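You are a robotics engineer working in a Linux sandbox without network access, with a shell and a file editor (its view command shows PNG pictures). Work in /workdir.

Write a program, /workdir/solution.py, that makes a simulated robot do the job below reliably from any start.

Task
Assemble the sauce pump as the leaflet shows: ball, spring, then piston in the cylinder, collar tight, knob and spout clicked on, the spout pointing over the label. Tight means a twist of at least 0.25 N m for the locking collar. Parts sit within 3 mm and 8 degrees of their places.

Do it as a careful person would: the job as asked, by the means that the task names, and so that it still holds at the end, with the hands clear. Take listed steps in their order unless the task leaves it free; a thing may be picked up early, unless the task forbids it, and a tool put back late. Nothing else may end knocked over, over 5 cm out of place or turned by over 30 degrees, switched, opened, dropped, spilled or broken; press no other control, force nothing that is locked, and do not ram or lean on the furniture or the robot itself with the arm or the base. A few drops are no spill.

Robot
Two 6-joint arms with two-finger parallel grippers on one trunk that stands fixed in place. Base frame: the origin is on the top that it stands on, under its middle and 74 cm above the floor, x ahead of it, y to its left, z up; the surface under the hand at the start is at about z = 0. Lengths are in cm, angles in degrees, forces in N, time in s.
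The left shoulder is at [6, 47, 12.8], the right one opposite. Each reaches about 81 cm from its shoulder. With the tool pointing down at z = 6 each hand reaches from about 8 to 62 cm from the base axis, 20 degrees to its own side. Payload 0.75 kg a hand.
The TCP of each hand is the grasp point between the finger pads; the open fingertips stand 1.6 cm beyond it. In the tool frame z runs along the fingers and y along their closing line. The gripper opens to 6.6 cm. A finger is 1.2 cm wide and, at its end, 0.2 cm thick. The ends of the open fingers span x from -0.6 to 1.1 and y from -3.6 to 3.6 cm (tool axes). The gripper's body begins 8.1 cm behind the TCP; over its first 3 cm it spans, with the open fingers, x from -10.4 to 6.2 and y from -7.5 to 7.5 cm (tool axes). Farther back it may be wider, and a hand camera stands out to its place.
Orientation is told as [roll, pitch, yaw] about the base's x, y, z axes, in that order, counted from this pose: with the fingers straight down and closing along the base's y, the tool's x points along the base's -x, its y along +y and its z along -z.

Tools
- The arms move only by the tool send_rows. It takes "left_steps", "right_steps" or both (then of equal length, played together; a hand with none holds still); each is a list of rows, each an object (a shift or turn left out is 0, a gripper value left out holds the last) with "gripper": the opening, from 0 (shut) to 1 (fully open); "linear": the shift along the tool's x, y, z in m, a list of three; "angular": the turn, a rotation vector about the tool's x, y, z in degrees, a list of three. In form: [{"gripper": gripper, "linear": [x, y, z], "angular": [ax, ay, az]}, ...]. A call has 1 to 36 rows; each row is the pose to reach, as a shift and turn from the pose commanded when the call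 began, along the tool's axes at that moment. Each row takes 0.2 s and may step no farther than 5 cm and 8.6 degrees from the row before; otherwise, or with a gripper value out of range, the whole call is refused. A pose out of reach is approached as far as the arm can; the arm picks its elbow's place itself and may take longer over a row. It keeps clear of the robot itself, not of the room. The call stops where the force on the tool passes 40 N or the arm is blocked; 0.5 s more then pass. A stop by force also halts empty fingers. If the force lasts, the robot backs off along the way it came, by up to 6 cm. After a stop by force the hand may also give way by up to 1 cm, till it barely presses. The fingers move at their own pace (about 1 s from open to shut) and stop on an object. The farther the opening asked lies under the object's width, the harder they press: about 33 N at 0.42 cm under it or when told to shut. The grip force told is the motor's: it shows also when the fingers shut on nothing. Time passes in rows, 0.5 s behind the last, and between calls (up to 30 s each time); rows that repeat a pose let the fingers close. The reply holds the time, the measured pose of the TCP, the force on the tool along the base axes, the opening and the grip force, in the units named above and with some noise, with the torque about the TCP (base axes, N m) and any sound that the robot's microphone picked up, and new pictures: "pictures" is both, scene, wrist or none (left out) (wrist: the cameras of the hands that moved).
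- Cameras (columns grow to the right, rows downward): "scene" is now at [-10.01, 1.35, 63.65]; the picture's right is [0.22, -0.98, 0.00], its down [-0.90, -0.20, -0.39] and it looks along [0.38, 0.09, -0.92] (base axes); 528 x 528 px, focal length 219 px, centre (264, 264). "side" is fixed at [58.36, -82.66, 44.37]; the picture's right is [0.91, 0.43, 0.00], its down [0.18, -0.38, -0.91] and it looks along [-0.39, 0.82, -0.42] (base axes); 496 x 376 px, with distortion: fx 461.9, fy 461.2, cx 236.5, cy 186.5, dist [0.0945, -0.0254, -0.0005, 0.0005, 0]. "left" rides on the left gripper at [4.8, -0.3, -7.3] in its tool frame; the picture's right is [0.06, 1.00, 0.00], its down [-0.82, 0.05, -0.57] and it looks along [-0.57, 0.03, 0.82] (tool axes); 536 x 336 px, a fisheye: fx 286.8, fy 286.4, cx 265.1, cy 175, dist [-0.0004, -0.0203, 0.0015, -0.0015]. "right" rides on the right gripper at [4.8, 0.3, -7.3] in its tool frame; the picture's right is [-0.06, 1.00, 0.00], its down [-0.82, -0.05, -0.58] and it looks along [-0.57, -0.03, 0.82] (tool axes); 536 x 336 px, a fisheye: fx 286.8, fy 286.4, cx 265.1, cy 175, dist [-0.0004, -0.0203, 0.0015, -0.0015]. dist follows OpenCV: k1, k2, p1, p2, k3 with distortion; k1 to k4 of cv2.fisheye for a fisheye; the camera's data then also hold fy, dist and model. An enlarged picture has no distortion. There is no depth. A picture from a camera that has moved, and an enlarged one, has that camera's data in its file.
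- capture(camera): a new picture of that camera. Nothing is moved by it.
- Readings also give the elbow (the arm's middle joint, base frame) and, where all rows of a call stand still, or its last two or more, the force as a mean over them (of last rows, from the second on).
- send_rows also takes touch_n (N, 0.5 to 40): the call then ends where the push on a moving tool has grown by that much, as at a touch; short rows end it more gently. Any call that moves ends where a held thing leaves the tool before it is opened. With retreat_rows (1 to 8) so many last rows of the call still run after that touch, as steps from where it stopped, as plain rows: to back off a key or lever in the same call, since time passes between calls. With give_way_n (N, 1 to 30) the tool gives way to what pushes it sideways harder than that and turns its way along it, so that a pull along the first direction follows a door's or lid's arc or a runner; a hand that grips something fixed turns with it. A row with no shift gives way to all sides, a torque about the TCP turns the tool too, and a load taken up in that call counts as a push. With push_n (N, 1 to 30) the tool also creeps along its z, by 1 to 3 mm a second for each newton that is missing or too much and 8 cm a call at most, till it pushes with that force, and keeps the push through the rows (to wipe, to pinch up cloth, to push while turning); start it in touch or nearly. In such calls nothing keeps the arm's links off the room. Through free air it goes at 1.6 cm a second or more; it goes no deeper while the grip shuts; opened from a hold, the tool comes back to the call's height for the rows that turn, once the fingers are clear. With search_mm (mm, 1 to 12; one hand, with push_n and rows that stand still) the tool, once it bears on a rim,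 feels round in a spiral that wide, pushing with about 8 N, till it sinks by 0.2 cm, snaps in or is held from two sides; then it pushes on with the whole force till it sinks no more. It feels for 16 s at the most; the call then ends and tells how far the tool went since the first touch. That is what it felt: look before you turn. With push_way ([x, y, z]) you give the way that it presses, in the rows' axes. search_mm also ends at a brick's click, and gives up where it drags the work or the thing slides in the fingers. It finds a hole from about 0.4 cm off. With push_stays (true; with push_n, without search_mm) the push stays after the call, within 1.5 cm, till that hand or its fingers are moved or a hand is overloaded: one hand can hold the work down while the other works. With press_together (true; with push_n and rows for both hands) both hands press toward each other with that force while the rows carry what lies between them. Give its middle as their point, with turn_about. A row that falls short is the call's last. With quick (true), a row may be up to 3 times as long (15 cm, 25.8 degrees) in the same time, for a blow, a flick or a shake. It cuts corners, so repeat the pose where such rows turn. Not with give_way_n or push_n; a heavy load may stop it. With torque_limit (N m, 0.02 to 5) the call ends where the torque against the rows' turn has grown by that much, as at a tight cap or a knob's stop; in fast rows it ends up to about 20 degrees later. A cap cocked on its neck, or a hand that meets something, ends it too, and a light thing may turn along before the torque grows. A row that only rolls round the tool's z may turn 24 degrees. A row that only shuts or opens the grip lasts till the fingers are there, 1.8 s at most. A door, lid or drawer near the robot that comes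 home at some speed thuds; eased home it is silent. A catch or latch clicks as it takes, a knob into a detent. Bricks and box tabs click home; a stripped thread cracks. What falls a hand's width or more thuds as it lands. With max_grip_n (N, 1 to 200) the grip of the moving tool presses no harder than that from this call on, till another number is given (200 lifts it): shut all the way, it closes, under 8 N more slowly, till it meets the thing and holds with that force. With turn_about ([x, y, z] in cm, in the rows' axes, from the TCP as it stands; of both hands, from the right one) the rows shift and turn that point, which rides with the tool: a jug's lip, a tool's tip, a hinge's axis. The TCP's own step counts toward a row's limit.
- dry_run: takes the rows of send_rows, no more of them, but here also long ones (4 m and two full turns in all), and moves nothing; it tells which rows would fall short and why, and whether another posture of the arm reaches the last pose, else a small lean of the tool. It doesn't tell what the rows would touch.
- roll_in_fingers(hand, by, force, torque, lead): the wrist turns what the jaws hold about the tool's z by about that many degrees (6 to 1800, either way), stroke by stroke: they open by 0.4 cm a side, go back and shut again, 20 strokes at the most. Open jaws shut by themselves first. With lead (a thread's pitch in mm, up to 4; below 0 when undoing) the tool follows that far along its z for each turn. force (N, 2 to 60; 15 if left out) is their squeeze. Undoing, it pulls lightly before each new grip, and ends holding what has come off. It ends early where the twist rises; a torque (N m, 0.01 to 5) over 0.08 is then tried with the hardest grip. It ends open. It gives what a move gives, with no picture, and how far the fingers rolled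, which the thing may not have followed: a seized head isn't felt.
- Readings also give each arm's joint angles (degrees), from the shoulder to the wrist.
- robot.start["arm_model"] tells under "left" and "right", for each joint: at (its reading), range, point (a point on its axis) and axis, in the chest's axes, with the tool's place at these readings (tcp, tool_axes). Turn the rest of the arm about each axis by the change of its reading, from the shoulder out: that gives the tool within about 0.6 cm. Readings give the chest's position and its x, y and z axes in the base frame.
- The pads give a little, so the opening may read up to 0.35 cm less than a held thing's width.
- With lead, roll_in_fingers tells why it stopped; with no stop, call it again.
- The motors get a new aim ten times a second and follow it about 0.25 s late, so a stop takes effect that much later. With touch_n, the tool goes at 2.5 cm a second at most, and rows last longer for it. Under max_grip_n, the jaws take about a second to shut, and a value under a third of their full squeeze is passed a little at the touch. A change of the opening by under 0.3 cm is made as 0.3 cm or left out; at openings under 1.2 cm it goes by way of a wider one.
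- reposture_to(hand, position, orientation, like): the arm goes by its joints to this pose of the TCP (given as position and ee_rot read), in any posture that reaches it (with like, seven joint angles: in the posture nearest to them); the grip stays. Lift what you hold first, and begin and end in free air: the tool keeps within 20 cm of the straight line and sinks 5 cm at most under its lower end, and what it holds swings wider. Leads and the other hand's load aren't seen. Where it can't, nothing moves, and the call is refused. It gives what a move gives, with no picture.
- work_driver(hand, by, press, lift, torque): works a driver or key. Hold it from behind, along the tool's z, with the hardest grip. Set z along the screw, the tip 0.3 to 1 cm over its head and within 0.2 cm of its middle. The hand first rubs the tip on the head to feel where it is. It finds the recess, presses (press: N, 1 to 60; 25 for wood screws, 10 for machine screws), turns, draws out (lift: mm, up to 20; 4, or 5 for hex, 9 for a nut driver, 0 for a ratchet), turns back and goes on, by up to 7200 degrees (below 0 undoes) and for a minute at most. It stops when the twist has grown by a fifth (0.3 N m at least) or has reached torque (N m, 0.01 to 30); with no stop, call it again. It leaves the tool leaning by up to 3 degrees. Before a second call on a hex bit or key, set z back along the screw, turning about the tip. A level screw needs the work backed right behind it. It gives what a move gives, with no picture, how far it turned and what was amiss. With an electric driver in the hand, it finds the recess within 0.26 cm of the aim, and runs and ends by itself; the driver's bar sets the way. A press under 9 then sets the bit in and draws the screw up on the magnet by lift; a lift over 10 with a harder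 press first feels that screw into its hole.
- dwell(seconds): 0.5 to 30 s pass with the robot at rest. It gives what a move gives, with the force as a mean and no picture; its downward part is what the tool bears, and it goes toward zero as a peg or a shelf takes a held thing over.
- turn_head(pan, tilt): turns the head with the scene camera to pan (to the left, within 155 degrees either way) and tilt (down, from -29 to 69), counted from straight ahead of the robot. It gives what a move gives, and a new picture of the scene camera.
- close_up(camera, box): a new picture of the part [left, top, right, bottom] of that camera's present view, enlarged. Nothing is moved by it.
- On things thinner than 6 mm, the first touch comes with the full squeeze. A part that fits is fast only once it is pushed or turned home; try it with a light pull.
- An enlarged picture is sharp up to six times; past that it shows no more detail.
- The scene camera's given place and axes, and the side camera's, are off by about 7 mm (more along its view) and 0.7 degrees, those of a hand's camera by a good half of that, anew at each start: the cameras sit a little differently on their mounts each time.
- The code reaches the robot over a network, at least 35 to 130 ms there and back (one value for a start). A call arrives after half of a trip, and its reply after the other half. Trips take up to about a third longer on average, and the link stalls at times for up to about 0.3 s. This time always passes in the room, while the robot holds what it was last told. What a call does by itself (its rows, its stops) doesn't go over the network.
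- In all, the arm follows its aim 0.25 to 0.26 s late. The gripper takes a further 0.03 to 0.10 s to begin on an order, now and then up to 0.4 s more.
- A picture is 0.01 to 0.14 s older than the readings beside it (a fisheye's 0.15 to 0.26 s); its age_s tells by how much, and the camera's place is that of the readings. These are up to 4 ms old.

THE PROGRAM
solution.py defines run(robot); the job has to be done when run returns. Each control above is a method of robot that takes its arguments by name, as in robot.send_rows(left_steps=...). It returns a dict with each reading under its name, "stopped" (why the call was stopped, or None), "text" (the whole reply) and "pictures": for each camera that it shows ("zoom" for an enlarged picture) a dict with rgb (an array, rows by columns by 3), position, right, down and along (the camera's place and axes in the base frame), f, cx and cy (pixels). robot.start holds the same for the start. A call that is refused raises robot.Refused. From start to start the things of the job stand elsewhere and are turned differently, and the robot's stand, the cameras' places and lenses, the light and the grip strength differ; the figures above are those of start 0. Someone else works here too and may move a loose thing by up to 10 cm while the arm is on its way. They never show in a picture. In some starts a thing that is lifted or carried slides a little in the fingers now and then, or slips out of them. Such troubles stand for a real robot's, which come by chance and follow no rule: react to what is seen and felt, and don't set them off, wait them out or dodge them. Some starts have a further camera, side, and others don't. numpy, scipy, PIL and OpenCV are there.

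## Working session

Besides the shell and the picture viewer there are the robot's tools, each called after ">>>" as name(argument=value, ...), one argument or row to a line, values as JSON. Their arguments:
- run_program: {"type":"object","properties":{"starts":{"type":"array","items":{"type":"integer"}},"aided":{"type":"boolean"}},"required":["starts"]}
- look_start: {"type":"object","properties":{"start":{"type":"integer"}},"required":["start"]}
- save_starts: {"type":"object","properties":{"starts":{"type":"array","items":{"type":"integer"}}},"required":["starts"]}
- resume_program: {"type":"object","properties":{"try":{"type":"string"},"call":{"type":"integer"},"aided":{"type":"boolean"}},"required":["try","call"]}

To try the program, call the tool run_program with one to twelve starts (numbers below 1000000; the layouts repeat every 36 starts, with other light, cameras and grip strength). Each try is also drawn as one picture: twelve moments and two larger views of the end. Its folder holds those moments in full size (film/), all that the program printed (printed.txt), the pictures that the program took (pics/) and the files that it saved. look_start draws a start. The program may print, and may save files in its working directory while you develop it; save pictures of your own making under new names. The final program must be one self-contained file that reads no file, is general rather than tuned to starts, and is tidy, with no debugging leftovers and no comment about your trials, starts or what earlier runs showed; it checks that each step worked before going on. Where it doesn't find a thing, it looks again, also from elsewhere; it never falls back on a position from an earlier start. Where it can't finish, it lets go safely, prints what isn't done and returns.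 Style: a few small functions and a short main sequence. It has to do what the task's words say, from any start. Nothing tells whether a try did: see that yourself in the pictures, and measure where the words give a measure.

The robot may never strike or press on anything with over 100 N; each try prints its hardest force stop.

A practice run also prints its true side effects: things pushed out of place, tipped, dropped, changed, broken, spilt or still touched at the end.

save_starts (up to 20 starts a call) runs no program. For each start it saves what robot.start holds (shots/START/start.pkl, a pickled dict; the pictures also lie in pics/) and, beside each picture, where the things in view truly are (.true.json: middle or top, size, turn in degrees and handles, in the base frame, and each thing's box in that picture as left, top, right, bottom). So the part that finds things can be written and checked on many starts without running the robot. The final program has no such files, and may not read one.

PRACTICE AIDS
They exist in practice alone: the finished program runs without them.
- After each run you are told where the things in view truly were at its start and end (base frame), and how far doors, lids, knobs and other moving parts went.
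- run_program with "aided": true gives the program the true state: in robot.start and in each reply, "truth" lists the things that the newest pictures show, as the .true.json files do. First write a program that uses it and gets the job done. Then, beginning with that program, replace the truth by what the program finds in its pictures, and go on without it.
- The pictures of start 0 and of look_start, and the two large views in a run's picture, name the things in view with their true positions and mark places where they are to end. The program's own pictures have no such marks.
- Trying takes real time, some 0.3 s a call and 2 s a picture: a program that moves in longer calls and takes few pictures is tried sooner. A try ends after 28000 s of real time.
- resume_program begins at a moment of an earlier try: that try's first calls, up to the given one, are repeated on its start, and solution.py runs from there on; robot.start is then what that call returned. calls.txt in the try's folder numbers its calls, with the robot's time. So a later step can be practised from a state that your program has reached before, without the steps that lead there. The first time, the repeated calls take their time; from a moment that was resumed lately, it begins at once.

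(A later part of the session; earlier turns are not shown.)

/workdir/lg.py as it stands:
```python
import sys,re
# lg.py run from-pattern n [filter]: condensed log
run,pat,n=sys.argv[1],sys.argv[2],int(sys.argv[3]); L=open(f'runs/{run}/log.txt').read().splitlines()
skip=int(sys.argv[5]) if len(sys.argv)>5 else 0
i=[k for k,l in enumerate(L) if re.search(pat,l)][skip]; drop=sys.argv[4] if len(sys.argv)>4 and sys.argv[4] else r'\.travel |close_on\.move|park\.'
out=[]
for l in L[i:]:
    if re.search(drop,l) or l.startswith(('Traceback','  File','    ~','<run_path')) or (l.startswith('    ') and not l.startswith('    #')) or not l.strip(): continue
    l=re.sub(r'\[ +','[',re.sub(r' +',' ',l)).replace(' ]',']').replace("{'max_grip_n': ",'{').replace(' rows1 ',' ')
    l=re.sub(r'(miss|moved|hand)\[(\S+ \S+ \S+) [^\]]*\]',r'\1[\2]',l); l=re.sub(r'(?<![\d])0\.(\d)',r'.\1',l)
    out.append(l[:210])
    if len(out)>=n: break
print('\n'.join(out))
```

```bash
cd /workdir && python3 sum.py 048 | grep FINAL; python3 lg.py 048_start40 "== put_in_spring" 200 '^    #|survey|Trouble' | sed 's/ jar:[^ ]* [^ ]* [^ ]*//; s/ stand:[^ ]* [^ ]* [^ ]*//'| cut -c1-200 | head -24;  python3 lg.py 048_start46 "== put_in_spring" 200 '^    #|survey|Trouble' | sed 's/ jar:[^ ]* [^ ]* [^ ]*//; s/ stand:[^ ]* [^ ]* [^ ]*//'| cut -c1-200 | head -14; python3 lg.py 048_start41 "== put_in_lid" 200 '^    #|Trouble' | cut -c1-200 | head -24
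```

```text
      FINAL piston[0.  0.3 0. ]y-0t1 knob[0.  0.4 0. ]y-0t1 spout[-0.2  0.2  0. ]y-2t0
      FINAL lid[0.3 0.2 0. ]y1t0 cylinder[0.2 0.2 0. ]y-0t0 ball[0.2 0.2 0. ]y0t0 spring[0.2 0.3 0. ]y-0t0 piston[0.2 0.2 0. ]y-0t0 knob[0.2 0.2 0. ]y-0t0
      FINAL spring[ 0.3 -0.1  0. ]y-0t0 piston[ 19.7  10.7 -10. ]y-0t0 collar[ 25.4  31.3 -11.4]y0t0 knob[ 17.2  43.7 -16.7]y-0t0 spout[ -0.1 -20.4 -12.6]y43t97
      FINAL cylinder[ 6.3 58.6 16. ]y-0t51 ball[ 1.  31.4 -1.2]y0t0 spring[18.5 35.  -5.2]y0t0 piston[ -3.5  11.2 -10. ]y0t0 collar[  8.9 -32.1 -11.4]y-0t0 knob[-21.  -36.6 -16.7]y-0t0 spout[  5.1  45.4 -12.1]y-80t43
      FINAL spout[-0.3  0.1  0. ]y-1t0
      FINAL piston[ 0.3 -0.   0. ]y0t1 knob[ 0.3 -0.1  0. ]y0t1 spout[-0.3 -0.   0. ]y-3t0
      FINAL piston[ 0.  -0.3 -0. ]y0t0 knob[ 0.  -0.3 -0. ]y-0t0 spout[-0.3 -0.2 -0. ]y-1t0
      FINAL spring[0.  0.3 0. ]y0t0 spout[-0.2  0.2  0. ]y0t0
      FINAL cylinder[ 0.2  0.2 -0. ]y-0t0 ball[ 0.2  0.2 -0. ]y0t0 spring[ 0.2  0.2 -0. ]y0t1
      FINAL cylinder[ 0.2 -0.2  0. ]y0t0 ball[ 0.2 -0.2  0. ]y0t0 spring[ 0.2 -0.2  0. ]y0t2 piston[ 0.3 -0.2  0. ]y-0t2 collar[ 0.2 -0.2  0. ]y0t0 knob[ 0.4 -0.2  0. ]y0t2
== put_in_spring True call 289 pics 55 clock 405.3 cpu 40 spring[15.0, -26.9, 7.6]y-146.0t0
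 pick piston right seat cost .6 w.98 lean 0 [47. 31. 83. 0. 65. 49.]
 look34 #293 close_on r ok hand[-.07 .02 -.16] piston:.82/221[.1 .61 0.]t0/0
 look35 #296 close_on r ok hand[.02 .01 -.06] piston:.85/217[-.05 .63 .01]t0/0
 look36 #308 insert r FAIL hand[-.07 -.01 -.05] cylinder:.65/349[.25 .63 -.04]t0/0 lid:.78/358[.08 .56 -.01]t0/0 piston:.37/374[-.01 .49 0.]t0/0
 look37 #330 insert r FAIL hand[-.07 -.01 -.06] cylinder:.62/292[.25 .63 -.04]t0/0 lid:.77/350[.08 .56 -.01]t0/0 piston:.27/374[.06 .54 -0.]t1/0
 look38 #352 insert r FAIL hand[-.06 0. -.03] cylinder:.62/303[.25 .63 -.04]t0/0 lid:.77/352[.08 .56 -.01]t0/0 piston:.26/377[.07 .55 .02]t1/1
 look39 #374 set_down r ok hand[-.07 -.01 -.04] piston:.82/206[-.01 .63 .05]t0/0
 pick piston right seat cost .5 w.98 lean 0 [59. 32. 81. 0. 66. 1.]
 look40 #385 close_on r ok hand[-.06 .06 -.12] piston:.82/220[-.03 .65 .01]t0/0
 look41 #388 close_on r ok hand[-.09 -.07 .03] piston:.85/217[-.15 .54 .01]t0/0
 look42 #400 insert r FAIL hand[-.06 .08 -.04] cylinder:.62/300[.25 .63 -.04]t0/0 lid:.78/351[.08 .56 -.01]t0/0 piston:.27/379[-.1 .47 .11]t0/1
 look43 #422 insert r FAIL hand[-.04 0. -.05] cylinder:.61/319[.25 .63 -.04]t0/0 lid:.79/350[.08 .56 -.01]t0/0 piston:.29/366[-.08 .37 .11]t1/0
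 look44 #444 insert r FAIL hand[-.06 -.01 -.05] cylinder:.62/311[.25 .63 -.04]t0/0 lid:.78/348[.08 .56 -.01]t0/0 piston:.30/370[-.04 .46 .12]t0/0
== put_in_piston False call 444 pics 112 clock 612.6 cpu 65 piston[14.8, -26.7, 19.7]y-142.0t0
 look45 #466 set_down r ok hand[-.11 -.03 -.04] piston:.84/201[-.12 .53 .05]t0/1
== recover True call 475 pics 121 clock 652.0 cpu 66
== rest True call 479 pics 121 clock 663.2 cpu 66
Not done: fitting the piston, fitting the collar, tightening the collar, fitting the knob, fitting the spout.
FINAL spring[.3 -.1 0.]y-0t0 piston[19.7 10.7 -10.]y-0t0 collar[25.4 31.3 -11.4]y0t0 knob[17.2 43.7 -16.7]y-0t0 spout[-.1 -20.4 -12.6]y43t97
== put_in_spring True call 312 pics 54 clock 468.7 cpu 40 spring[18.5, -21.4, 7.6]y21.0t0
 pick piston right seat cost .5 w.98 lean 0 [51. 34. 78. -1. 67. 5.]
 look33 #316 close_on r ok hand[-.06 .09 -.16] piston:.70/221[-.69 .9 .01]t0/0 rack:.47/36
 look34 #319 close_on r ok hand[.01 -.07 -.08] piston:.72/217[-.73 .75 .01]t0/0 rack:.49/9
 look35 #330 insert r FAIL hand[-0. -.1 -.05] cylinder:.62/279[-.6 .71 -.02]t0/0 lid:.71/374[-.63 .72 -0.]t0/0 piston:.25/381[-.76 .67 .06]t0/0
 look36 #352 insert r FAIL hand[-0. -.06 -.07] cylinder:.58/296[-.6 .71 -.02]t0/0 lid:.70/381[-.63 .72 -0.]t0/0 piston:.24/383[-.73 .55 0.]t1/1
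 look37 #374 insert r FAIL hand[0. -.1 -.02] cylinder:.61/290[-.6 .71 -.02]t0/0 lid:.71/374[-.63 .72 -0.]t0/0 piston:.27/369[-.66 .66 .02]t0/0
 look38 #397 set_down r ok hand[.1 -.13 0.] piston:.74/207[-.76 .66 .17]t0/0
 pick piston right seat cost .7 w.98 lean 10 [52. 48. 53. -2. 67. 6.]
 look39 #411 close_on r ok hand[-.03 -.02 -.2] piston:.75/221[-.76 .76 0.]t0/0
 look40 #414 close_on r ok hand[-0. -.02 .03] piston:.74/221[-.83 .67 0.]t0/0
 look41 #427 insert r ok hand[.12 -.11 -.13] cylinder:.65/371[-.46 .75 -.01]t0/0 lid:.73/422[-.47 .73 .01]t0/0 piston:.70/379[-.53 .7 -.03]t0/0
 look42 #433 insert r ok hand[-.03 -.13 -.1] piston:.71/375[-.56 .65 -.04]t0/0 cylinder:.62/305[-.51 .69 -0.]t0/0 lid:.74/374[-.52 .67 .02]t0/0
 look43 #451 inspect r ok hand[-.01 -.11 -.04] piston:.71/118[-.57 .57 .1]t0/1 cylinder:.61/178[-.54 .62 -0.]t0/0 lid:.69/66[-.51 .66 .02]t0/0
== put_in_lid True call 152 pics 32 clock 267.0 cpu 50 lid[21.9, 4.7, 10.9]y-165.0t0
 pick cylinder right hand cost 12.7 w2.84 lean 8 [40. 31. 83. 1. 71. 57.]
 look17 #176 close_on r FAIL hand[-.02 .01 -.01] cylinder:.26/260[-3.54 2.1 -.03]t142/0
 survey # 194 leaflet:.85 rack:.78 stand:.44[-.6 .4 -.1] knob:.73[-.8 .2 -.1] collar:.66[-.6 0. -0.] spring:.67[-.2 .5 -.2] piston:.60[-.5 .5 -0.] ball:.47[-.4 .5 -0.] spout:.41[-.9 1.2 1.8] cylinder:
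 pick cylinder right hand cost 14.0 w2.84 lean 43 [20. 22. 109. 56. 45. -114.]
 look18 #214 close_on r ok hand[-.02 .1 .05] cylinder:.50/216[-.56 .47 -.04]t179/0
 look19 #217 close_on r ok hand[-.05 .04 -.19] cylinder:.54/233[-.55 .39 .33]t179/0
 look20 #229 hand_over r ok hand[-.06 .08 .03] cylinder:.58/173[-.72 -.09 -.49]t73/107
 look21 #235 close_on l FAIL hand[.01 -.18 .08] cylinder:.34/333[-.62 -.19 -1.09]t73/107
 survey # 255 leaflet:.89 rack:.78 stand:.44[-.6 .4 -.1] knob:.75[-.8 .2 -.1] collar:.66[-.6 0. -0.] spring:.67[-.2 .5 -.2] piston:.61[-.5 .5 -0.] ball:.44[-.4 .6 -0.] spout:.42[-.9 1.2 1.8]
 survey # 270 leaflet:.89 rack:.78 stand:.44[-.6 .4 -.1] knob:.74[-.8 .2 -.1] collar:.66[-.6 0. -0.] spring:.68[-.2 .5 -.2] piston:.61[-.5 .5 -0.] ball:.43[-.4 .6 -0.] spout:.42[-.9 1.2 1.8]
 survey # 285 leaflet:.89 rack:.78 stand:.44[-.6 .4 -.1] knob:.75[-.8 .2 -.1] collar:.66[-.6 0. -0.] spring:.67[-.2 .5 -.2] piston:.58[-.5 .5 -0.] ball:.45[-.4 .6 -0.] spout:.41[-.9 1.2 1.8]
 survey # 300 leaflet:.89 rack:.77 stand:.44[-.6 .4 -.1] knob:.74[-.8 .2 -.1] collar:.65[-.6 0. -0.] spring:.67[-.2 .5 -.2] piston:.60[-.5 .5 -0.] ball:.45[-.4 .6 -0.] spout:.40[-.9 1.2 1.8]
== put_in_cylinder False call 300 pics 87 clock 484.1 cpu 75 cylinder[29.4, -55.7, 24.3]y157.0t51
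 survey # 315 leaflet:.89 rack:.77 stand:.44[-.6 .4 -.1] knob:.74[-.8 .2 -.1] collar:.66[-.6 0. -0.] spring:.68[-.2 .5 -.2] piston:.63[-.5 .5 -0.] ball:.44[-.4 .6 -0.] spout:.40[-.9 1.2 1.8]
== recover True call 315 pics 95 clock 494.0 cpu 76
== rest True call 315 pics 95 clock 494.0 cpu 76
Not done: fitting the cylinder, fitting the ball, fitting the spring, fitting the piston, fitting the collar, tightening the collar, fitting the knob, fitting the spout.
FINAL cylinder[6.3 58.6 16.]y-0t51 ball[1. 31.4 -1.2]y0t0 spring[18.5 35. -5.2]y0t0 piston[-3.5 11.2 -10.]y0t0 collar[8.9 -32.1 -11.4]y-0t0 knob[-21. -36.6 -16.7]y-0t0 spout[5.1 45.4 -12.1]y-80t43
```

```bash
cd /workdir && wc -l src/*.py && cat src/40_look.py
```

```text
   90 src/00_head.py
  177 src/10_shapes.py
   61 src/15_models.py
  248 src/20_fit.py
  253 src/30_arm.py
  149 src/35_find.py
  212 src/40_look.py
  121 src/45_survey.py
  216 src/50_plan.py
  452 src/60_steps.py
 1979 total

# ---------------------------------------------------------------- looking with the hands

SIGHT = unit([-0.34, 0, 0.94])
FOUND = {"lid": 0.5, "knob": 0.5, "cylinder": 0.45, "collar": 0.45, "piston": 0.42, "spring": 0.27, "ball": 0.2}


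class Bench:
    """The robot, and what it knows of the things before it."""

    def __init__(self, robot):
        self.robot, self.arms, self.things = robot, [Arm(robot, name) for name in ("left", "right")], {}
        self.head, self.scene = None, None
        self.fixtures = [Body("post", [drum(6, 3), Tube([(0, 0, 0), (-12, 0, 45)], 3.5)], np.eye(4))]
        plate = Block([turn(z=a) @ [10.8, y, z] for a in range(0, 360, 90) for y in (-4.5, 4.5) for z in (0, 1.2)])
        self.fixtures += [Body("foot", [plate, drum(7.5, 15), box((-20, 0), (-6, 6), (0, 10))], frame(arm.shoulder * [1, 1, 0])) for arm in self.arms]
        self.fitted, self.failures, self.tried = ["stand"], 0, []

    def __getitem__(self, name):
        if name not in self.things:
            raise Trouble(f"the {name} is not to be found")
        return self.things[name]

    def wariness(self, T):
        """The cost of the hand's poses T for being like those that have been tried in vain in this step."""
        return sum(7 * ((np.linalg.norm(T[:, :3, 3] - P[:3, 3], axis=1) < 5) & (np.sum(T[:, :3, :3] * P[:3, :3], (1, 2)) > 2.7)) for P in self.tried)

    def partner(self, arm):
        return self.arms[arm is self.arms[0]]

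    def around(self, *but):
        """All that stands in the way."""
        loads = [arm.load for arm in self.arms]
        return [body for body in (*self.things.values(), *self.fixtures) if body not in but and body not in loads]

    def pump(self):
        """The stand, and the parts that have been put into it."""
        return [body for body in self.things.values() if lineage(body)[-1].name == "stand"]

    def near(self, arm, bodies):
        """What may hide the bodies from the arm's camera."""
        P = np.vstack([body.corners() for body in bodies])
        return [arm.hand] + [body for body in (*self.things.values(), self.partner(arm).hand) if body.gap(P).min() < 10]

    def park(self, arm):
        rest = np.array([25.0 * arm.side, -10, 95, 0, 95, arm.q[5]])
        if np.abs(arm.q - rest).max() > 5:
            arm.travel(arm.true(np.r_[rest[:5], np.clip(rest[5], -90, 90)]), self.around() + [self.partner(arm).bulk()], 3)

    def rest(self):
        for arm in self.arms:
            self.park(arm)

    def travel(self, arm, T, within=0.8):
        other = self.partner(arm)
        if other.side * other.q[0] < 15 and not other.load:
            self.park(other)
        arm.travel(T, self.around() + [other.bulk()] + [other.load] * bool(other.load), within)


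def lineage(body):
    return [] if body is None else [body] + lineage(body.parent)


def fit_from(guess, views, groups, others, before):
    """Fits the groups to the views, from the poses `before`.  Each further guess starts with the spout somewhat off its pose."""
    bodies, free, rng = sum(groups, []), list(before), np.random.default_rng(guess)
    for node in free:
        node.local = before[node]
    jolt = np.hstack([1.5 * (guess > 1 and node.name == "spout") * np.linalg.cholesky(node.spread) @ rng.standard_normal(6) for node in free])
    nudge_all(free, jolt)
    for view, group in itertools.product(views, groups):
        if group[-1].name in LARGE or view is views[0] and guess % 2 == 0:
            slide(view, group, bodies + others)
    return fit(views, bodies, others, moved=jolt)


def look(bench, arm, *groups, margin=1.0, with_head=False):
    """Fits the hand and the groups of bodies to a new picture.  Nothing changes unless each group's first body is found."""
    bodies = sum(groups, [])
    others, wide = bench.near(arm, bodies), arm.wide()
    P = np.vstack([wide.trace(group[0], others)[0] for group in groups])
    if not len(P):
        return None
    views = [arm.view(np.vstack([P + margin * way for way in AXES]))]
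    if with_head:
        picture = enlarged(bench.robot, "scene", bench.scene, np.vstack([body.corners() for body in bodies]))
        views.append(View(picture, Body("head", [], bench.head.T, spread([0.2, 0.2, 0.6], 0.1, bench.head.T[:3, :3])), np.eye(4)))
        others.append(arm.bulk())
    arm.hand.spread = arm.doubt()
    before, matches = {node: node.local for node in free_nodes(views, bodies)}, [0]
    if bench.things.get("spout") in bodies:  # Its thin, shiny tube is easily taken for other edges.
        matches = [(fit_from(guess, views, groups, others, before), bench["spout"].match)[1] for guess in range(14)]
    cover = fit_from(int(np.argmax(matches)), views, groups, others, before)
    if all(group[0].match > FOUND.get(group[0].name, 0.35) and group[0].seen > 12 for group in groups):
        arm.learn(cover[:6, :6])
        return views[0]
    for node in before:
        node.local = before[node]
    return None


def look_at_fingers(arm):
    """Finds how the camera sits on the hand."""
    pictures, fits = (arm.lens, arm.robot.capture(camera=arm.name)["pictures"][arm.name]), []
    hand = Body("hand", finger_edges(arm.width), np.eye(4), step=0.15)
    for picture, depth in itertools.product(pictures, np.arange(-1.2, 1.3, 0.4)):
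        lens = Body("lens", [], frame(depth * SIGHT), spread(0.4, 0.02))
        slide(View(picture, lens, arm.mount), [hand])
        fit([View(picture, lens, arm.mount) for picture in pictures], [hand])
        fits.append((hand.match, lens.p))
    arm.lens_shift = max(fits, key=lambda pair: pair[0])[1]


def postures(azimuths, tilts, leans=(0,)):
    """Turns of a hand that points down: about the vertical, about its closing line, and sideways."""
    a, t, s = np.array(list(itertools.product(azimuths, tilts, leans)), float).T
    return about(2, a) @ frame(R=TOOL_DOWN) @ about(1, t) @ about(0, s)


def slanted(*slants, azimuths=range(0, 360, 30)):
    """Directions at these angles from the vertical."""
    return np.array([turn(z=a) @ turn(y=s) @ UP for s in slants for a in (azimuths if s else (0,))])


def cheapest(cost, extra, bound=np.inf):
    """The index with the least `cost + extra(indices)` under `bound`, and that sum; `extra` is only asked where it matters."""
    order, best = np.argsort(cost), (None, bound)
    for k in range(0, len(order), 40):
        some = order[k:k + 40]
        if not cost[some[0]] < best[1]:
            break
        total = cost[some] + extra(some)
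        best = min(best, (some[total.argmin()], total.min()), key=lambda pair: pair[1])
    return best


def viewpoint(bench, arm, target, sides, distance):
    """The cost of seeing the point `target` with the hand's camera from one of the sides, and the hand's pose for it."""
    sides = np.array([side for side in sides if len(in_sight(target[None] + 9 * side, target + distance * side, bench.around()))]).reshape(-1, 3)
    turns = postures(range(0, 360, 15), range(-70, 41, 10), (-30, -15, 0, 15, 30))
    askew = 1 + turns[:, :3, :3] @ SIGHT @ sides.T
    i, j = np.nonzero(askew < 0.05)
    T = turns[i] @ frame(-arm.mount[:3, 3])
    T[:, :3, 3] += target + distance * sides[j]
    cost = arm.strain(T) + 60 * askew[i, j] + np.abs(arm.aim(T) - arm.q) @ [2, 2, 2, 1, 1, 1] / 100
    k, cost = cheapest(cost, lambda some: np.where(arm.room(T[some], bench.around(), loaded=True) > 3, 0, np.inf))
    return cost, None if k is None else T[k]


def approach(bench, arms, target, sides, distance=25):
    """Takes the camera of one of the arms to where it sees the point `target`.  Returns that arm, or None."""
    (_, T), arm = min([(viewpoint(bench, arm, target, sides, distance), arm) for arm in arms], key=lambda pair: pair[0][0])
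    if T is not None:
        bench.travel(arm, T)
        return arm
    return None


def lookout(bench, arm, T, hosts, ring):
    """A pose near T from which the camera, looking past the held part, best tells where the points `ring` of the hosts are."""
    shifts = np.array(list(itertools.product(*2 * [(-12, -8, -4.5, -2, 0, 2, 4.5, 8, 12)], (0, 3, 7))), float)
    poses = np.array([frame(shift) @ T for shift in shifts])
    fine = np.isfinite(arm.strain(poses)) & (arm.room(poses, bench.around(), loaded=True) > 1.2)
    cost = np.where(fine, 0.006 * np.linalg.norm(shifts, axis=1), np.inf)
    here, others, wide = arm.hand.T, bench.near(arm, hosts) + [arm.load], arm.wide()
    arm.hand.spread = spread(0.4, 1.0)
    free = free_nodes([wide], hosts)

    def doubt(k):
        arm.hand.T = poses[k]
        information = np.linalg.inv(arm.hand.spread)
        for host in hosts:
            uv, _, scale, J, _ = motion(wide, host, others, free, 0.5)
            J = (J[:, :6] / scale)[wide.within(uv, 12)]
            information = information + J.T @ J / 0.25 ** 2
        moves = np.array([np.r_[way, np.radians(np.cross(p - arm.hand.p, way))] for p in ring for way in np.diag([1, 1, 0.4])])
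        return np.sqrt(np.sum(moves @ np.linalg.inv(information) * moves) / len(ring))

    k = cheapest(cost, lambda some: np.array([doubt(k) if fine[k] else 0 for k in some]))[0]
    arm.hand.T = here
    return T if k is None else poses[k]


def get_bearings(bench, arm):
    """Teaches the arm where it truly is, by looks at the large things."""
    marks = [bench[name] for name in ("lid", "jar", "stand", "rack") if name in bench.things]
    count = 0
    for mark in sorted(marks, key=lambda mark: np.linalg.norm(mark.p - arm.shoulder)):
        if count < 3 and approach(bench, [arm], mark.middle, slanted(0, 20, 40 if count == 0 else 0)):
            count += bool(look(bench, arm, [mark], margin=3))
    if not count:
        raise Trouble(f"the {arm.name} hand's camera recognises nothing")


def find_label(bench):
    """Turns the stand's frame so that its label lies toward -y."""
    stand, matches = bench["stand"], {}
    for yaw in (0, 180):
        label = Body("label", MODELS["label"], frame(R=turn(z=yaw)), spread(0.05, 0.5), stand, 0.15)
        sides = slanted(40, 55, azimuths=yaw_of(label.T) - 90 + np.arange(-45, 46, 15))
        arm = approach(bench, bench.arms, label.middle, sides, 26)
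        view = arm and look(bench, arm, [stand], margin=2)
        if view:
            fit([view], [label], bench.near(arm, [label]), 0.3)
            matches[yaw] = label.match if label.seen > 60 else 0.42
            if label.match > 0.6 and label.seen > 60:
                break
    if all(abs(match - 0.42) < 0.05 for match in matches.values()):
        raise Trouble("the label is not to be seen")
    if matches.get(180, 0.42) > matches.get(0, 0.42):
        stand.T = stand.T @ about(2, 180)
```

```bash
cd /workdir && cat src/60_steps.py
```

```text
# ---------------------------------------------------------------- handling things

BORNE = 11


def held(bench, arm):
    """The held part, as a group to look at.  It may have turned between the pads, and slid down."""
    lever = np.eye(6)
    lever[:3, 3:] = np.radians(np.cross(np.eye(3), arm.load.p - apply(arm.hand.T, (0.2, 0, 1))).T)
    play = spread([0.2, 0.08, 0.2], [1.5, 4, 3], arm.hand.T[:3, :3]) + spread(0.3 * UP, 0)
    arm.load.spread = (0.15 if arm.load.name == "ball" else 1 + bench.failures) * lever @ play @ lever.T
    return [arm.load]


def attach(body, parent):
    T, body.parent = body.T, parent
    body.T = T


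def over_seat(bench, part, within):
    return part.name in SEATS and np.hypot(*(part.p - seats(bench, part.name)[0][:3, 3])[:2]) < within


def leave_in_seat(bench, part):
    """Takes it that the part has come to rest in its seat."""
    host, place, *_ = SEATS[part.name]
    attach(part, bench[host])
    part.local, part.spread = frame(place + RESTS_AT.get(part.name, 0) * UP, turn(z=yaw_of(part.local))), None


def close_on(bench, arm, part, grip, force):
    """Brings the fingers round the part, steering by the hand's camera, and shuts them."""
    G, width, arm.opening = grip
    arm.grip(arm.opening)
    bench.travel(arm, part.T @ G @ back(6))
    group = lineage(part) + [body for body in bench.around(part) if body.name == "rack" and body.gap(part.middle[None])[0] < 4]
    if part.parent is None:
        part.spread = part.spread + spread([0.6, 0.6, 0], 0)
    for distance in (2.8, 1.6):
        if not look(bench, arm, group, margin=distance - 0.7):
            if part.parent is None and part.name != "stand":
                del bench.things[part.name]
            raise Trouble(f"the {part.name} is not where it was")
        arm.move(part.T @ G @ back(distance), 0.15, 2)
    for distance in (0.8, 0.3, 0, 0):
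        if arm.borne < BORNE or distance == 0.8:
            arm.move(part.T @ G @ back(distance), 0.08, 1)
    arm.held_width = arm.grip(0, force)
    if abs(arm.held_width - width + 0.1) > min(0.4, 0.55 * width):
        raise Trouble(f"the fingers missed the {part.name}")


def take(bench, arm, part, grip):
    if arm is None:
        raise Trouble(f"no hand gets at the {part.name}")
    bench.tried.append(part.T @ grip[0])
    close_on(bench, arm, part, grip, FORCES.get(part.name, 200))
    attach(part, arm.hand)
    part.local[1, 3] -= apply(part.local, grip[0][:3, 3])[1]
    arm.load, arm.ready = part, False


def let_go(arm):
    """Opens the fingers and draws them back."""
    was = arm.width
    if arm.grip(max(arm.opening, was)) < min(arm.opening - 0.3, was + 0.8):
        arm.grip(was)
        arm.move(raised(arm.hand.T, 1.5), tries=1)
        arm.grip(arm.opening)
    if arm.load and arm.load.parent is arm.hand:
        attach(arm.load, None)
        arm.load.spread = ON_TABLE
    arm.load = None
    arm.move(next((T for d in (5, 3, 1.5) if np.isfinite(arm.strain(T := arm.hand.T @ back(d)))), arm.hand.T), tries=1)


def lift(bench, arm):
    """Lifts the hand, and what it holds, clear of everything."""
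    poses = np.array([raised(arm.hand.T, dz) for dz in range(3, 16)])
    poses = poses[np.isfinite(arm.strain(poses))]
    if len(poses):
        arm.move(poses[np.argmax(arm.room(poses, bench.around(), loaded=True) > 1.2)], tries=1)


def lower(arm, T, guided=0.0):
    """Lowers the hand to T, or till something bears it, and returns how far it stays above.

    Within the height `guided` above T the hand is not steered sideways any more.
    """
    lost, left = 0.0, arm.hand.p[2] - T[2, 3]
    while left > 0.12 and lost < 1.25:
        step = np.clip(left, 0.2, 0.35)
        arm.follow(arm.line(raised(T, left - step) if left > guided else raised(arm.hand.T, -step)))
        was, left = left, arm.hand.p[2] - T[2, 3]
        lost = max(0.85 * lost + step - (was - left), 0) if arm.borne < BORNE else np.inf
    return left


def set_down(bench, arm, T):
    """Puts the held part on the table, in the pose T."""
    part = arm.load
    bench.travel(arm, raised(T @ inv(part.local), 3))
    look(bench, arm, held(bench, arm))
    arm.move(raised(T @ inv(part.local), 1.2), 0.3)
    lower(arm, raised(T @ inv(part.local), -1.2))
    arm.press(1, 3)
    let_go(arm)
    part.T = frame(part.p * [1, 1, 0] + T[2, 3] * UP, T[:3, :3])


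def hand_over(bench, giver, G):
    """Passes the held part to the other hand, which takes it by the grip G."""
    part, taker = giver.load, bench.partner(giver)
    bench.travel(giver, plan_meeting(bench, giver, G))
    if not look(bench, giver, held(bench, giver)):
        raise Trouble(f"the {part.name} is not to be seen in the fingers")
    giver.hand.spread = giver.doubt() + spread(0.3, 0.5)
    take(bench, taker, part, (G, *GRIPS[part.name][0][1:]))
    let_go(giver)
    bench.park(giver)
    return taker


def pick(bench, part, choice):
    """Picks the part up as chosen; sets it down again or passes it on if that is its route.  Returns the arm that then has it."""
    _, arm, grip, route, sequel = choice
    take(bench, arm, part, grip)
    lift(bench, arm)
    if route == "table":
        return set_down(bench, arm, sequel)
    return hand_over(bench, arm, sequel) if route == "hand" else arm


def fetch(bench, name):
    """Gets the part into a hand that can bring it to its seat, and returns that arm."""
    arm = next((arm for arm in bench.arms if arm.load), None)
    for _ in range(4):
        if arm is None:
            part = examine(bench, name)
            arm = pick(bench, part, plan(bench, part))
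    if arm is None:
        raise Trouble(f"no grip suits the {name}")
    arm.ready = True
    return arm


def recover(bench):
    """After a failed step: frees the hands, but for a part that is ready for its seat, and looks over the table anew."""
    for arm in sorted(bench.arms, key=lambda arm: bool(arm.load)):
        part = arm.load
        if part and part.name in SEATS and part.parent is arm.hand:
            lost = arm.grip(0, FORCES.get(part.name, 200)) < 0.5 * arm.held_width
            if part.snapped or lost and arm.ready and over_seat(bench, part, 2):
                leave_in_seat(bench, part)
            elif lost:
                attach(bench.things.pop(part.name), None)
        if not (part and part.name in SEATS and part.parent is arm.hand):
            let_go(arm)
        lift(bench, arm)
    survey(bench)
    for arm in bench.arms:
        if arm.load and not arm.ready:
            poses, dues = free_places(bench, arm.load, [])
            cost, goal = placings(bench, arm, arm.load, (inv(arm.load.local)[None], arm.width, arm.opening), poses, 2, dues)
            if np.isfinite(cost[0]):
                set_down(bench, arm, poses[goal[0]])


# ---------------------------------------------------------------- the steps of the job

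# part: how far it may lie off its seat sideways, upward and by tilt, and how much play it has there sideways, by tilt and by turn
FITS = {
    "jar": ((0.6, 0.8, 2.5), (0.05, 0.1, 0.5)), "lid": ((0.55, 0.55, 2.2), (0.15, 0.1, 1.5)), "cylinder": ((0.4, 0.4, 5), (0.06, 0.3, 0.1)),
    "piston": ((0.4, 0.6, 8), (0.05, 1.5, 0.1)), "collar": ((0.5, 0.45, 6), (0.1, 0.5, 0.1)), "knob": ((0.5, 0.45, 8), (0.05, 1, 0.1)),
    "spout": ((0.4, 0.45, 8), (0.05, 1, 2)),
}


def lean_in(bench, arm, rim):
    """Dips one corner of the held jar under the pose `rim`, slides it into the stand's corner and levels the jar."""
    paths, tip = [], arm.load.local[:3, 3]
    for way in itertools.product((1, -1), (1, -1), (0,)):
        corner = frame(np.multiply(way, [*CORE, 0]) + way)
        tipped = corner @ frame(R=turn(*np.cross(UP, 12 * unit(np.divide(way, [*CORE, 1]))))) @ inv(corner)
        steps = ((-0.5, 1, tipped), (-0.5, -0.9, tipped), (0.25, -0.9, tipped), (0.35, -0.9, np.eye(4)), (0, -1.5, np.eye(4)))
        paths.append(np.array([rim @ frame(np.multiply(shift, way) + height * UP) @ lean @ inv(arm.load.local) for shift, height, lean in steps]))
    above, dipped, *onward = min(paths, key=lambda path: np.max(arm.strain(path) + crowding(arm.room(path, bench.around()), -0.3)))
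    arm.move(above, 0.12, 3, tip)
    lower(arm, dipped)
    for T in onward:
        arm.move(T, 0.12, 1, tip)


def rub_in(arm, T):
    """Lowers the held lid toward T and circles with it on the jar's rim, so that it drops in."""
    pressed = raised(T, max(lower(arm, T) - 0.7, 0))
    arm.follow(arm.aim(np.array([frame(0.35 * turn(z=a)[:, 0]) @ pressed for a in range(0, 361, 30)] + [pressed])))


def sink(arm, T, guided):
    """Lowers the held part to T.  Where it catches on a rim, it feels round for its hole."""
    name = arm.load.name
    for searches in range(0 if name in ("jar", "lid", "ball") else 3, -1, -1):
        if arm.load.snapped or lower(arm, T, guided) < (1.3 if name in LARGE else 0.4):
            return
        if searches:
            arm.press(3, 3, search_mm=4)
    raise Trouble(f"the {name} does not go in")


def insert(bench, arm):
    """Brings the held part into its seat, as far as the height at which it is let go."""
    part = arm.load
    host, _, entry, low, _ = SEATS[part.name]
    guide = bench["piston" if part.name == "collar" else host]
    cost, (k,) = placings(bench, arm, part, (inv(part.local)[None], arm.width, arm.width), raised(seats(bench, part.name), low), entry - low)
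    if not np.isfinite(cost[0]):
        arm.ready = False
        raise Trouble(f"the {part.name} sits badly in the fingers")

    def goal(height):
        seat = seats(bench, part.name)[k]
        if part.name == "collar":
            seat[:2, 3] = apply(guide.T, 7.8 * UP)[:2]
        return raised(seat, height) @ inv(part.local)

    ring = apply(goal(entry) @ part.local, (hull := part.hull())[hull[:, 2] < hull[:, 2].min() + 1])
    bench.travel(arm, lookout(bench, arm, goal(entry + 2.5), lineage(guide)[:2], ring))
    if not look(bench, arm, lineage(guide), held(bench, arm), with_head=True):
        arm.ready = bench.failures % 3 < 2
        raise Trouble(f"the {part.name} or the {guide.name} is not to be seen")
    arm.move(raised(goal(entry + 2.5), max(arm.hand.p[2] - goal(entry + 2.5)[2, 3], 0) / 2), 0.3)
    arm.move(goal(entry + 2.0), 0.2)
    lower(arm, goal(entry + 1.0))
    look(bench, arm, held(bench, arm) + lineage(guide), with_head=True)
    while arm.room(goal(low)[None], bench.around())[0] < 0 and low < entry - 0.3:
        low += 0.1
    if part.name == "jar":
        lean_in(bench, arm, goal(entry) @ part.local)
    else:
        arm.move(goal(entry + 0.6), 0.08, 3, part.local[:3, 3])
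    if part.name == "lid":
        rub_in(arm, goal(low))
    sink(arm, goal(low), entry - low - 0.5)
    if part.name == "spout" and not part.snapped:
        if not look(bench, arm, held(bench, arm) + lineage(guide), with_head=True) or not over_seat(bench, part, 0.35):
            raise Trouble("the spout has missed its port")
        arm.move(goal(part.p[2] - seats(bench, "spout")[0][2, 3]), 0.8, 2, part.local[:3, 3])


def set_straight(bench, part, ways):
    """Takes hold of a part that stands askew or loose in its seat, and sets it right without drawing it out.  Returns the arm."""
    _, arm, grip, *_ = best_grip(bench, part, to_seat(bench, part, ways))
    part.spread = spread(0.15, 4)
    take(bench, arm, part, grip)
    seat, local = min(seats(bench, part.name), key=lambda T: np.linalg.norm(offset(T, part.T)[3:])), part.local
    height = max(part.p[2] - seat[2, 3], 0)
    leave_in_seat(bench, part)
    arm.move(raised(seat, height) @ inv(local), 0.1, 3, local[:3, 3])
    sink(arm, raised(seat, SEATS[part.name][3]) @ inv(local), 2)
    part.T = seat
    return arm


def click(arm):
    """Pushes the held part home, harder and harder till it is heard to snap."""
    for force in (4, 10, 16, 20, 24, 28):
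        if not arm.load.snapped:
            arm.press(force)
    arm.press(1)


def inspect(bench, part, height):
    """Whether the part sits in its seat at that height; None if it is not to be seen there."""
    (sideways, upward, tilt), (play, wobble, twist) = FITS[part.name]
    place, verdict = np.add(SEATS[part.name][1], height * UP), None
    for sides, doubt in ((slanted(35, 45), 1), (slanted(15, 55, azimuths=range(15, 360, 60)), 6)):
        part.spread = doubt * spread([0.2, 0.2, 0.4], [3, 3, 3 if part.name in ROUND else 5])
        arm = approach(bench, bench.arms, part.middle, sides, 24)
        if arm and look(bench, arm, lineage(part), margin=1.5):
            miss, slant, yaw, verdict = part.local[:3, 3] - place, angle(part.local[:3, 2], UP), yaw_of(part.local), False
            askew = part.name == "spout" and abs(offset(seats(bench, "spout")[0], part.T)[5]) > 4.5
            if np.hypot(*miss[:2]) < sideways and abs(miss[2]) < upward and slant < tilt and not askew:
                part.local, part.spread = frame(place + miss * [0.7, 0.7, 0], turn(z=yaw)), spread([play, play, 0.02], [wobble, wobble, twist])
                return True
    part.spread = spread(0.3, 3)
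    return verdict


def look_into(bench, part):
    """Whether the ball or spring is in the cylinder; None if not.  The bore's bottom is black, but for the ball in the middle and the spring round it."""
    cylinder = bench["cylinder"]
    rings = [MODELS["cylinder"][0].ring(r, z, 36)[0] for r, z in ((0.3, 1.9) if part.name == "ball" else (0.95, 2.4), (1.11, 8.5))]
    arm = approach(bench, bench.arms, apply(cylinder.T, 10.8 * UP), UP[None], 14)
    for _ in range(4 * bool(arm)):
        view = look(bench, arm, lineage(cylinder), margin=0.3)
        if view and np.hypot(*apply(inv(cylinder.T), view.eye)[:2]) < 0.6:
            bottom, wall = (np.median(view.colours(view.project(apply(cylinder.T, P))).mean(1)) for P in rings)
            if bottom > 0.7 * wall:
                return True
        arm.move(frame((apply(cylinder.T, 24.8 * UP) - arm.wide().eye) * [1, 1, 0]) @ arm.hand.T, 0.1, 2)
    return None


def is_home(bench, part):
    """Whether the part is in its place; None if it is not to be seen there."""
    verdict = inspect(bench, part, RESTS_AT.get(part.name, 0)) if part.name in FITS else look_into(bench, part)
    if part.name in CLICKED and not part.snapped:
        verdict = verdict and bench.failures > 2
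    bench.fitted += [part.name] * bool(verdict)
    return verdict


def put_in(bench, name):
    """Takes one part to its seat, and checks that it is there.  A part that was left there before is looked at first."""
    part = bench.things.get(name)
    if part in bench.pump():
        verdict = is_home(bench, part)
        if verdict:
            return
        if verdict is None:
            del bench.things[name]
    if name in CLICKED and part in bench.pump() and over_seat(bench, part, 0.8) and angle(part.T[:3, 2], UP) < 15:
        if name == "spout" and part.snapped:
            let_go(set_straight(bench, part, [SPOUT_LEVER]))
        arm = set_straight(bench, part, GRIPS[name])
    else:
        arm = fetch(bench, name)
        insert(bench, arm)
    leave_in_seat(bench, arm.load)
    if name in CLICKED:
        click(arm)
    let_go(arm)
    if not is_home(bench, bench[name]):
        raise Trouble(f"the {name} does not sit right")


def stroke_room(bench, arm, collar):
    """The cost of turning the collar with this arm, the hand's pose where a stroke begins, and how far it may go."""
    T, angles = frame(apply(collar.T, 2.0 * UP), TOOL_DOWN), np.arange(-100, 101, 10)
    poses = T @ about(2, angles - arm.aim(T)[5])
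    free = np.isfinite(arm.strain(poses @ back(6))) & (arm.room(poses, bench.around(collar), 6.2) > 0.5)
    first, count = max(((k, np.argmin(np.r_[free[k:], False])) for k in range(len(angles))), key=lambda run: run[1])
    return arm.strain(poses[12]) + 300 / max(10 * count - 30, 1e-3), poses[first], min(10 * count - 10, 175)


def twist(arm):
    """Turns on in small steps till the collar resists enough, and returns the greatest twist that it bore."""
    twists = [0.0]
    while len(twists) < 20 and twists[-1] < 0.5 and arm.width > arm.held_width - 0.3:
        twists.append(arm.roll(1.9, 2)[arm.name + "_ft_torque"][2])
    return max(twists)


def tighten(bench):
    """Runs the collar down with a light grip, which slips before anything comes to harm, and then draws it tight."""
    collar = bench["collar"]
    (cost, T, stroke), arm = min([(stroke_room(bench, arm, collar), arm) for arm in bench.arms], key=lambda pair: pair[0][0])
    if cost > 100:
        raise Trouble("there is no room to turn the collar")
    close_on(bench, arm, collar, (inv(collar.T) @ T, 5.0, 6.6), 15)
    home, seated, tight = arm.q, False, False
    for _ in range(int(2600 / stroke)):
        tight = seated and twist(arm) > 0.42
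        if tight:
            break
        seated = not seated and bool(arm.roll(stroke, 10, torque_limit=0.3)["stopped"])
        arm.grip(6.6)
        arm.roll(home[5] - arm.q[5], 20)
        arm.move(arm.true(home), 0.1, 2)
        arm.held_width = arm.grip(0, 200 if seated else 15)
    let_go(arm)
    collar.local = frame(SEATS["collar"][1])
    if not tight or not inspect(bench, collar, 0):
        raise Trouble("the collar is not tight")


def drag_grips(stand, shift):
    """Pinches of the stand's wall on the line through its middle: the one for pulling and the one for pushing it."""
    way = stand.T[:3, :3].T @ shift
    way = way[:2] / np.max(np.abs(way[:2]) / np.add(CORE, 1.9))
    point = np.where(np.abs(way) > np.add(CORE, 1.89), way, np.clip(way, 0.4 - np.array(CORE), np.array(CORE) - 0.4))
    return [wall_grips(*sign * point, 7.5, 0.8) for sign in (1, -1)]


def bring_near(bench):
    """Slides the stand to where the arms reach it well, unless it stands there already."""
    for _ in range(5):
        stand, (shift, blockers) = bench["stand"], plan_shift(bench)
        lane = Body("lane", [Block(np.vstack([stand.corners(), stand.corners() + shift]))], np.eye(4))
        if blockers:
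            pick(bench, blockers[0], best_grip(bench, blockers[0], to_table(bench, blockers[0], avoid=[lane])))
            continue
        if not shift.any():
            return
        goal = (frame(shift) @ stand.T)[None]
        _, arm, grip, *_ = best_grip(bench, stand, [(arm, way, due + placings(bench, arm, stand, way, goal, 2)[0], "slide", way[0])
                                                    for arm in bench.arms for way, due in zip(drag_grips(stand, shift), (0, 4))])
        if arm is None:
            return
        take(bench, arm, stand, grip)
        arm.move(frame(shift) @ arm.hand.T, 1, 2)
        let_go(arm)
        stand.T, stand.spread = frame(stand.p * [1, 1, 0], turn(z=yaw_of(stand.T))), spread([1, 1, 0.04], [0.2, 0.2, 6])
        found = approach(bench, [arm], stand.middle, slanted(0, 20), 28) and look(bench, arm, [stand], margin=4)
        stand.spread = ON_TABLE
        if not found:
            raise Trouble("the stand is not where it was slid to")


def get_ready(bench):
    survey(bench)
    examine(bench, "stand")
    for arm in bench.arms:
        look_at_fingers(arm)
        get_bearings(bench, arm)
    find_label(bench)


def persist(bench, step, *args):
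    """Does one step, and tries again where it goes wrong.  Returns whether it is done."""
    bench.tried = []
    for bench.failures in range(6):
        try:
            if bench.failures:
                recover(bench)
            step(bench, *args)
            return True
        except (Trouble, ValueError, LookupError) as trouble:
            print(f"Trouble: {trouble}.")
    return False


def give_up(bench):
    """Puts down what the hands hold, and takes them out of the way."""
    for arm in bench.arms:
        arm.ready = False
    persist(bench, recover)


def run(robot):
    bench = Bench(robot)
    steps = [("finding the things", get_ready), ("bringing the stand within reach", bring_near)]
    for name in SEATS:
        steps += [(f"fitting the {name}", put_in, name)] + [("tightening the collar", tighten)] * (name == "collar")
    while steps and persist(bench, *steps[0][1:]):
        steps.pop(0)
    if steps:
        give_up(bench)
    persist(bench, Bench.rest)
    print("Not done: " + ", ".join(step[0] for step in steps) + "." if steps else "The pump is assembled.")
```

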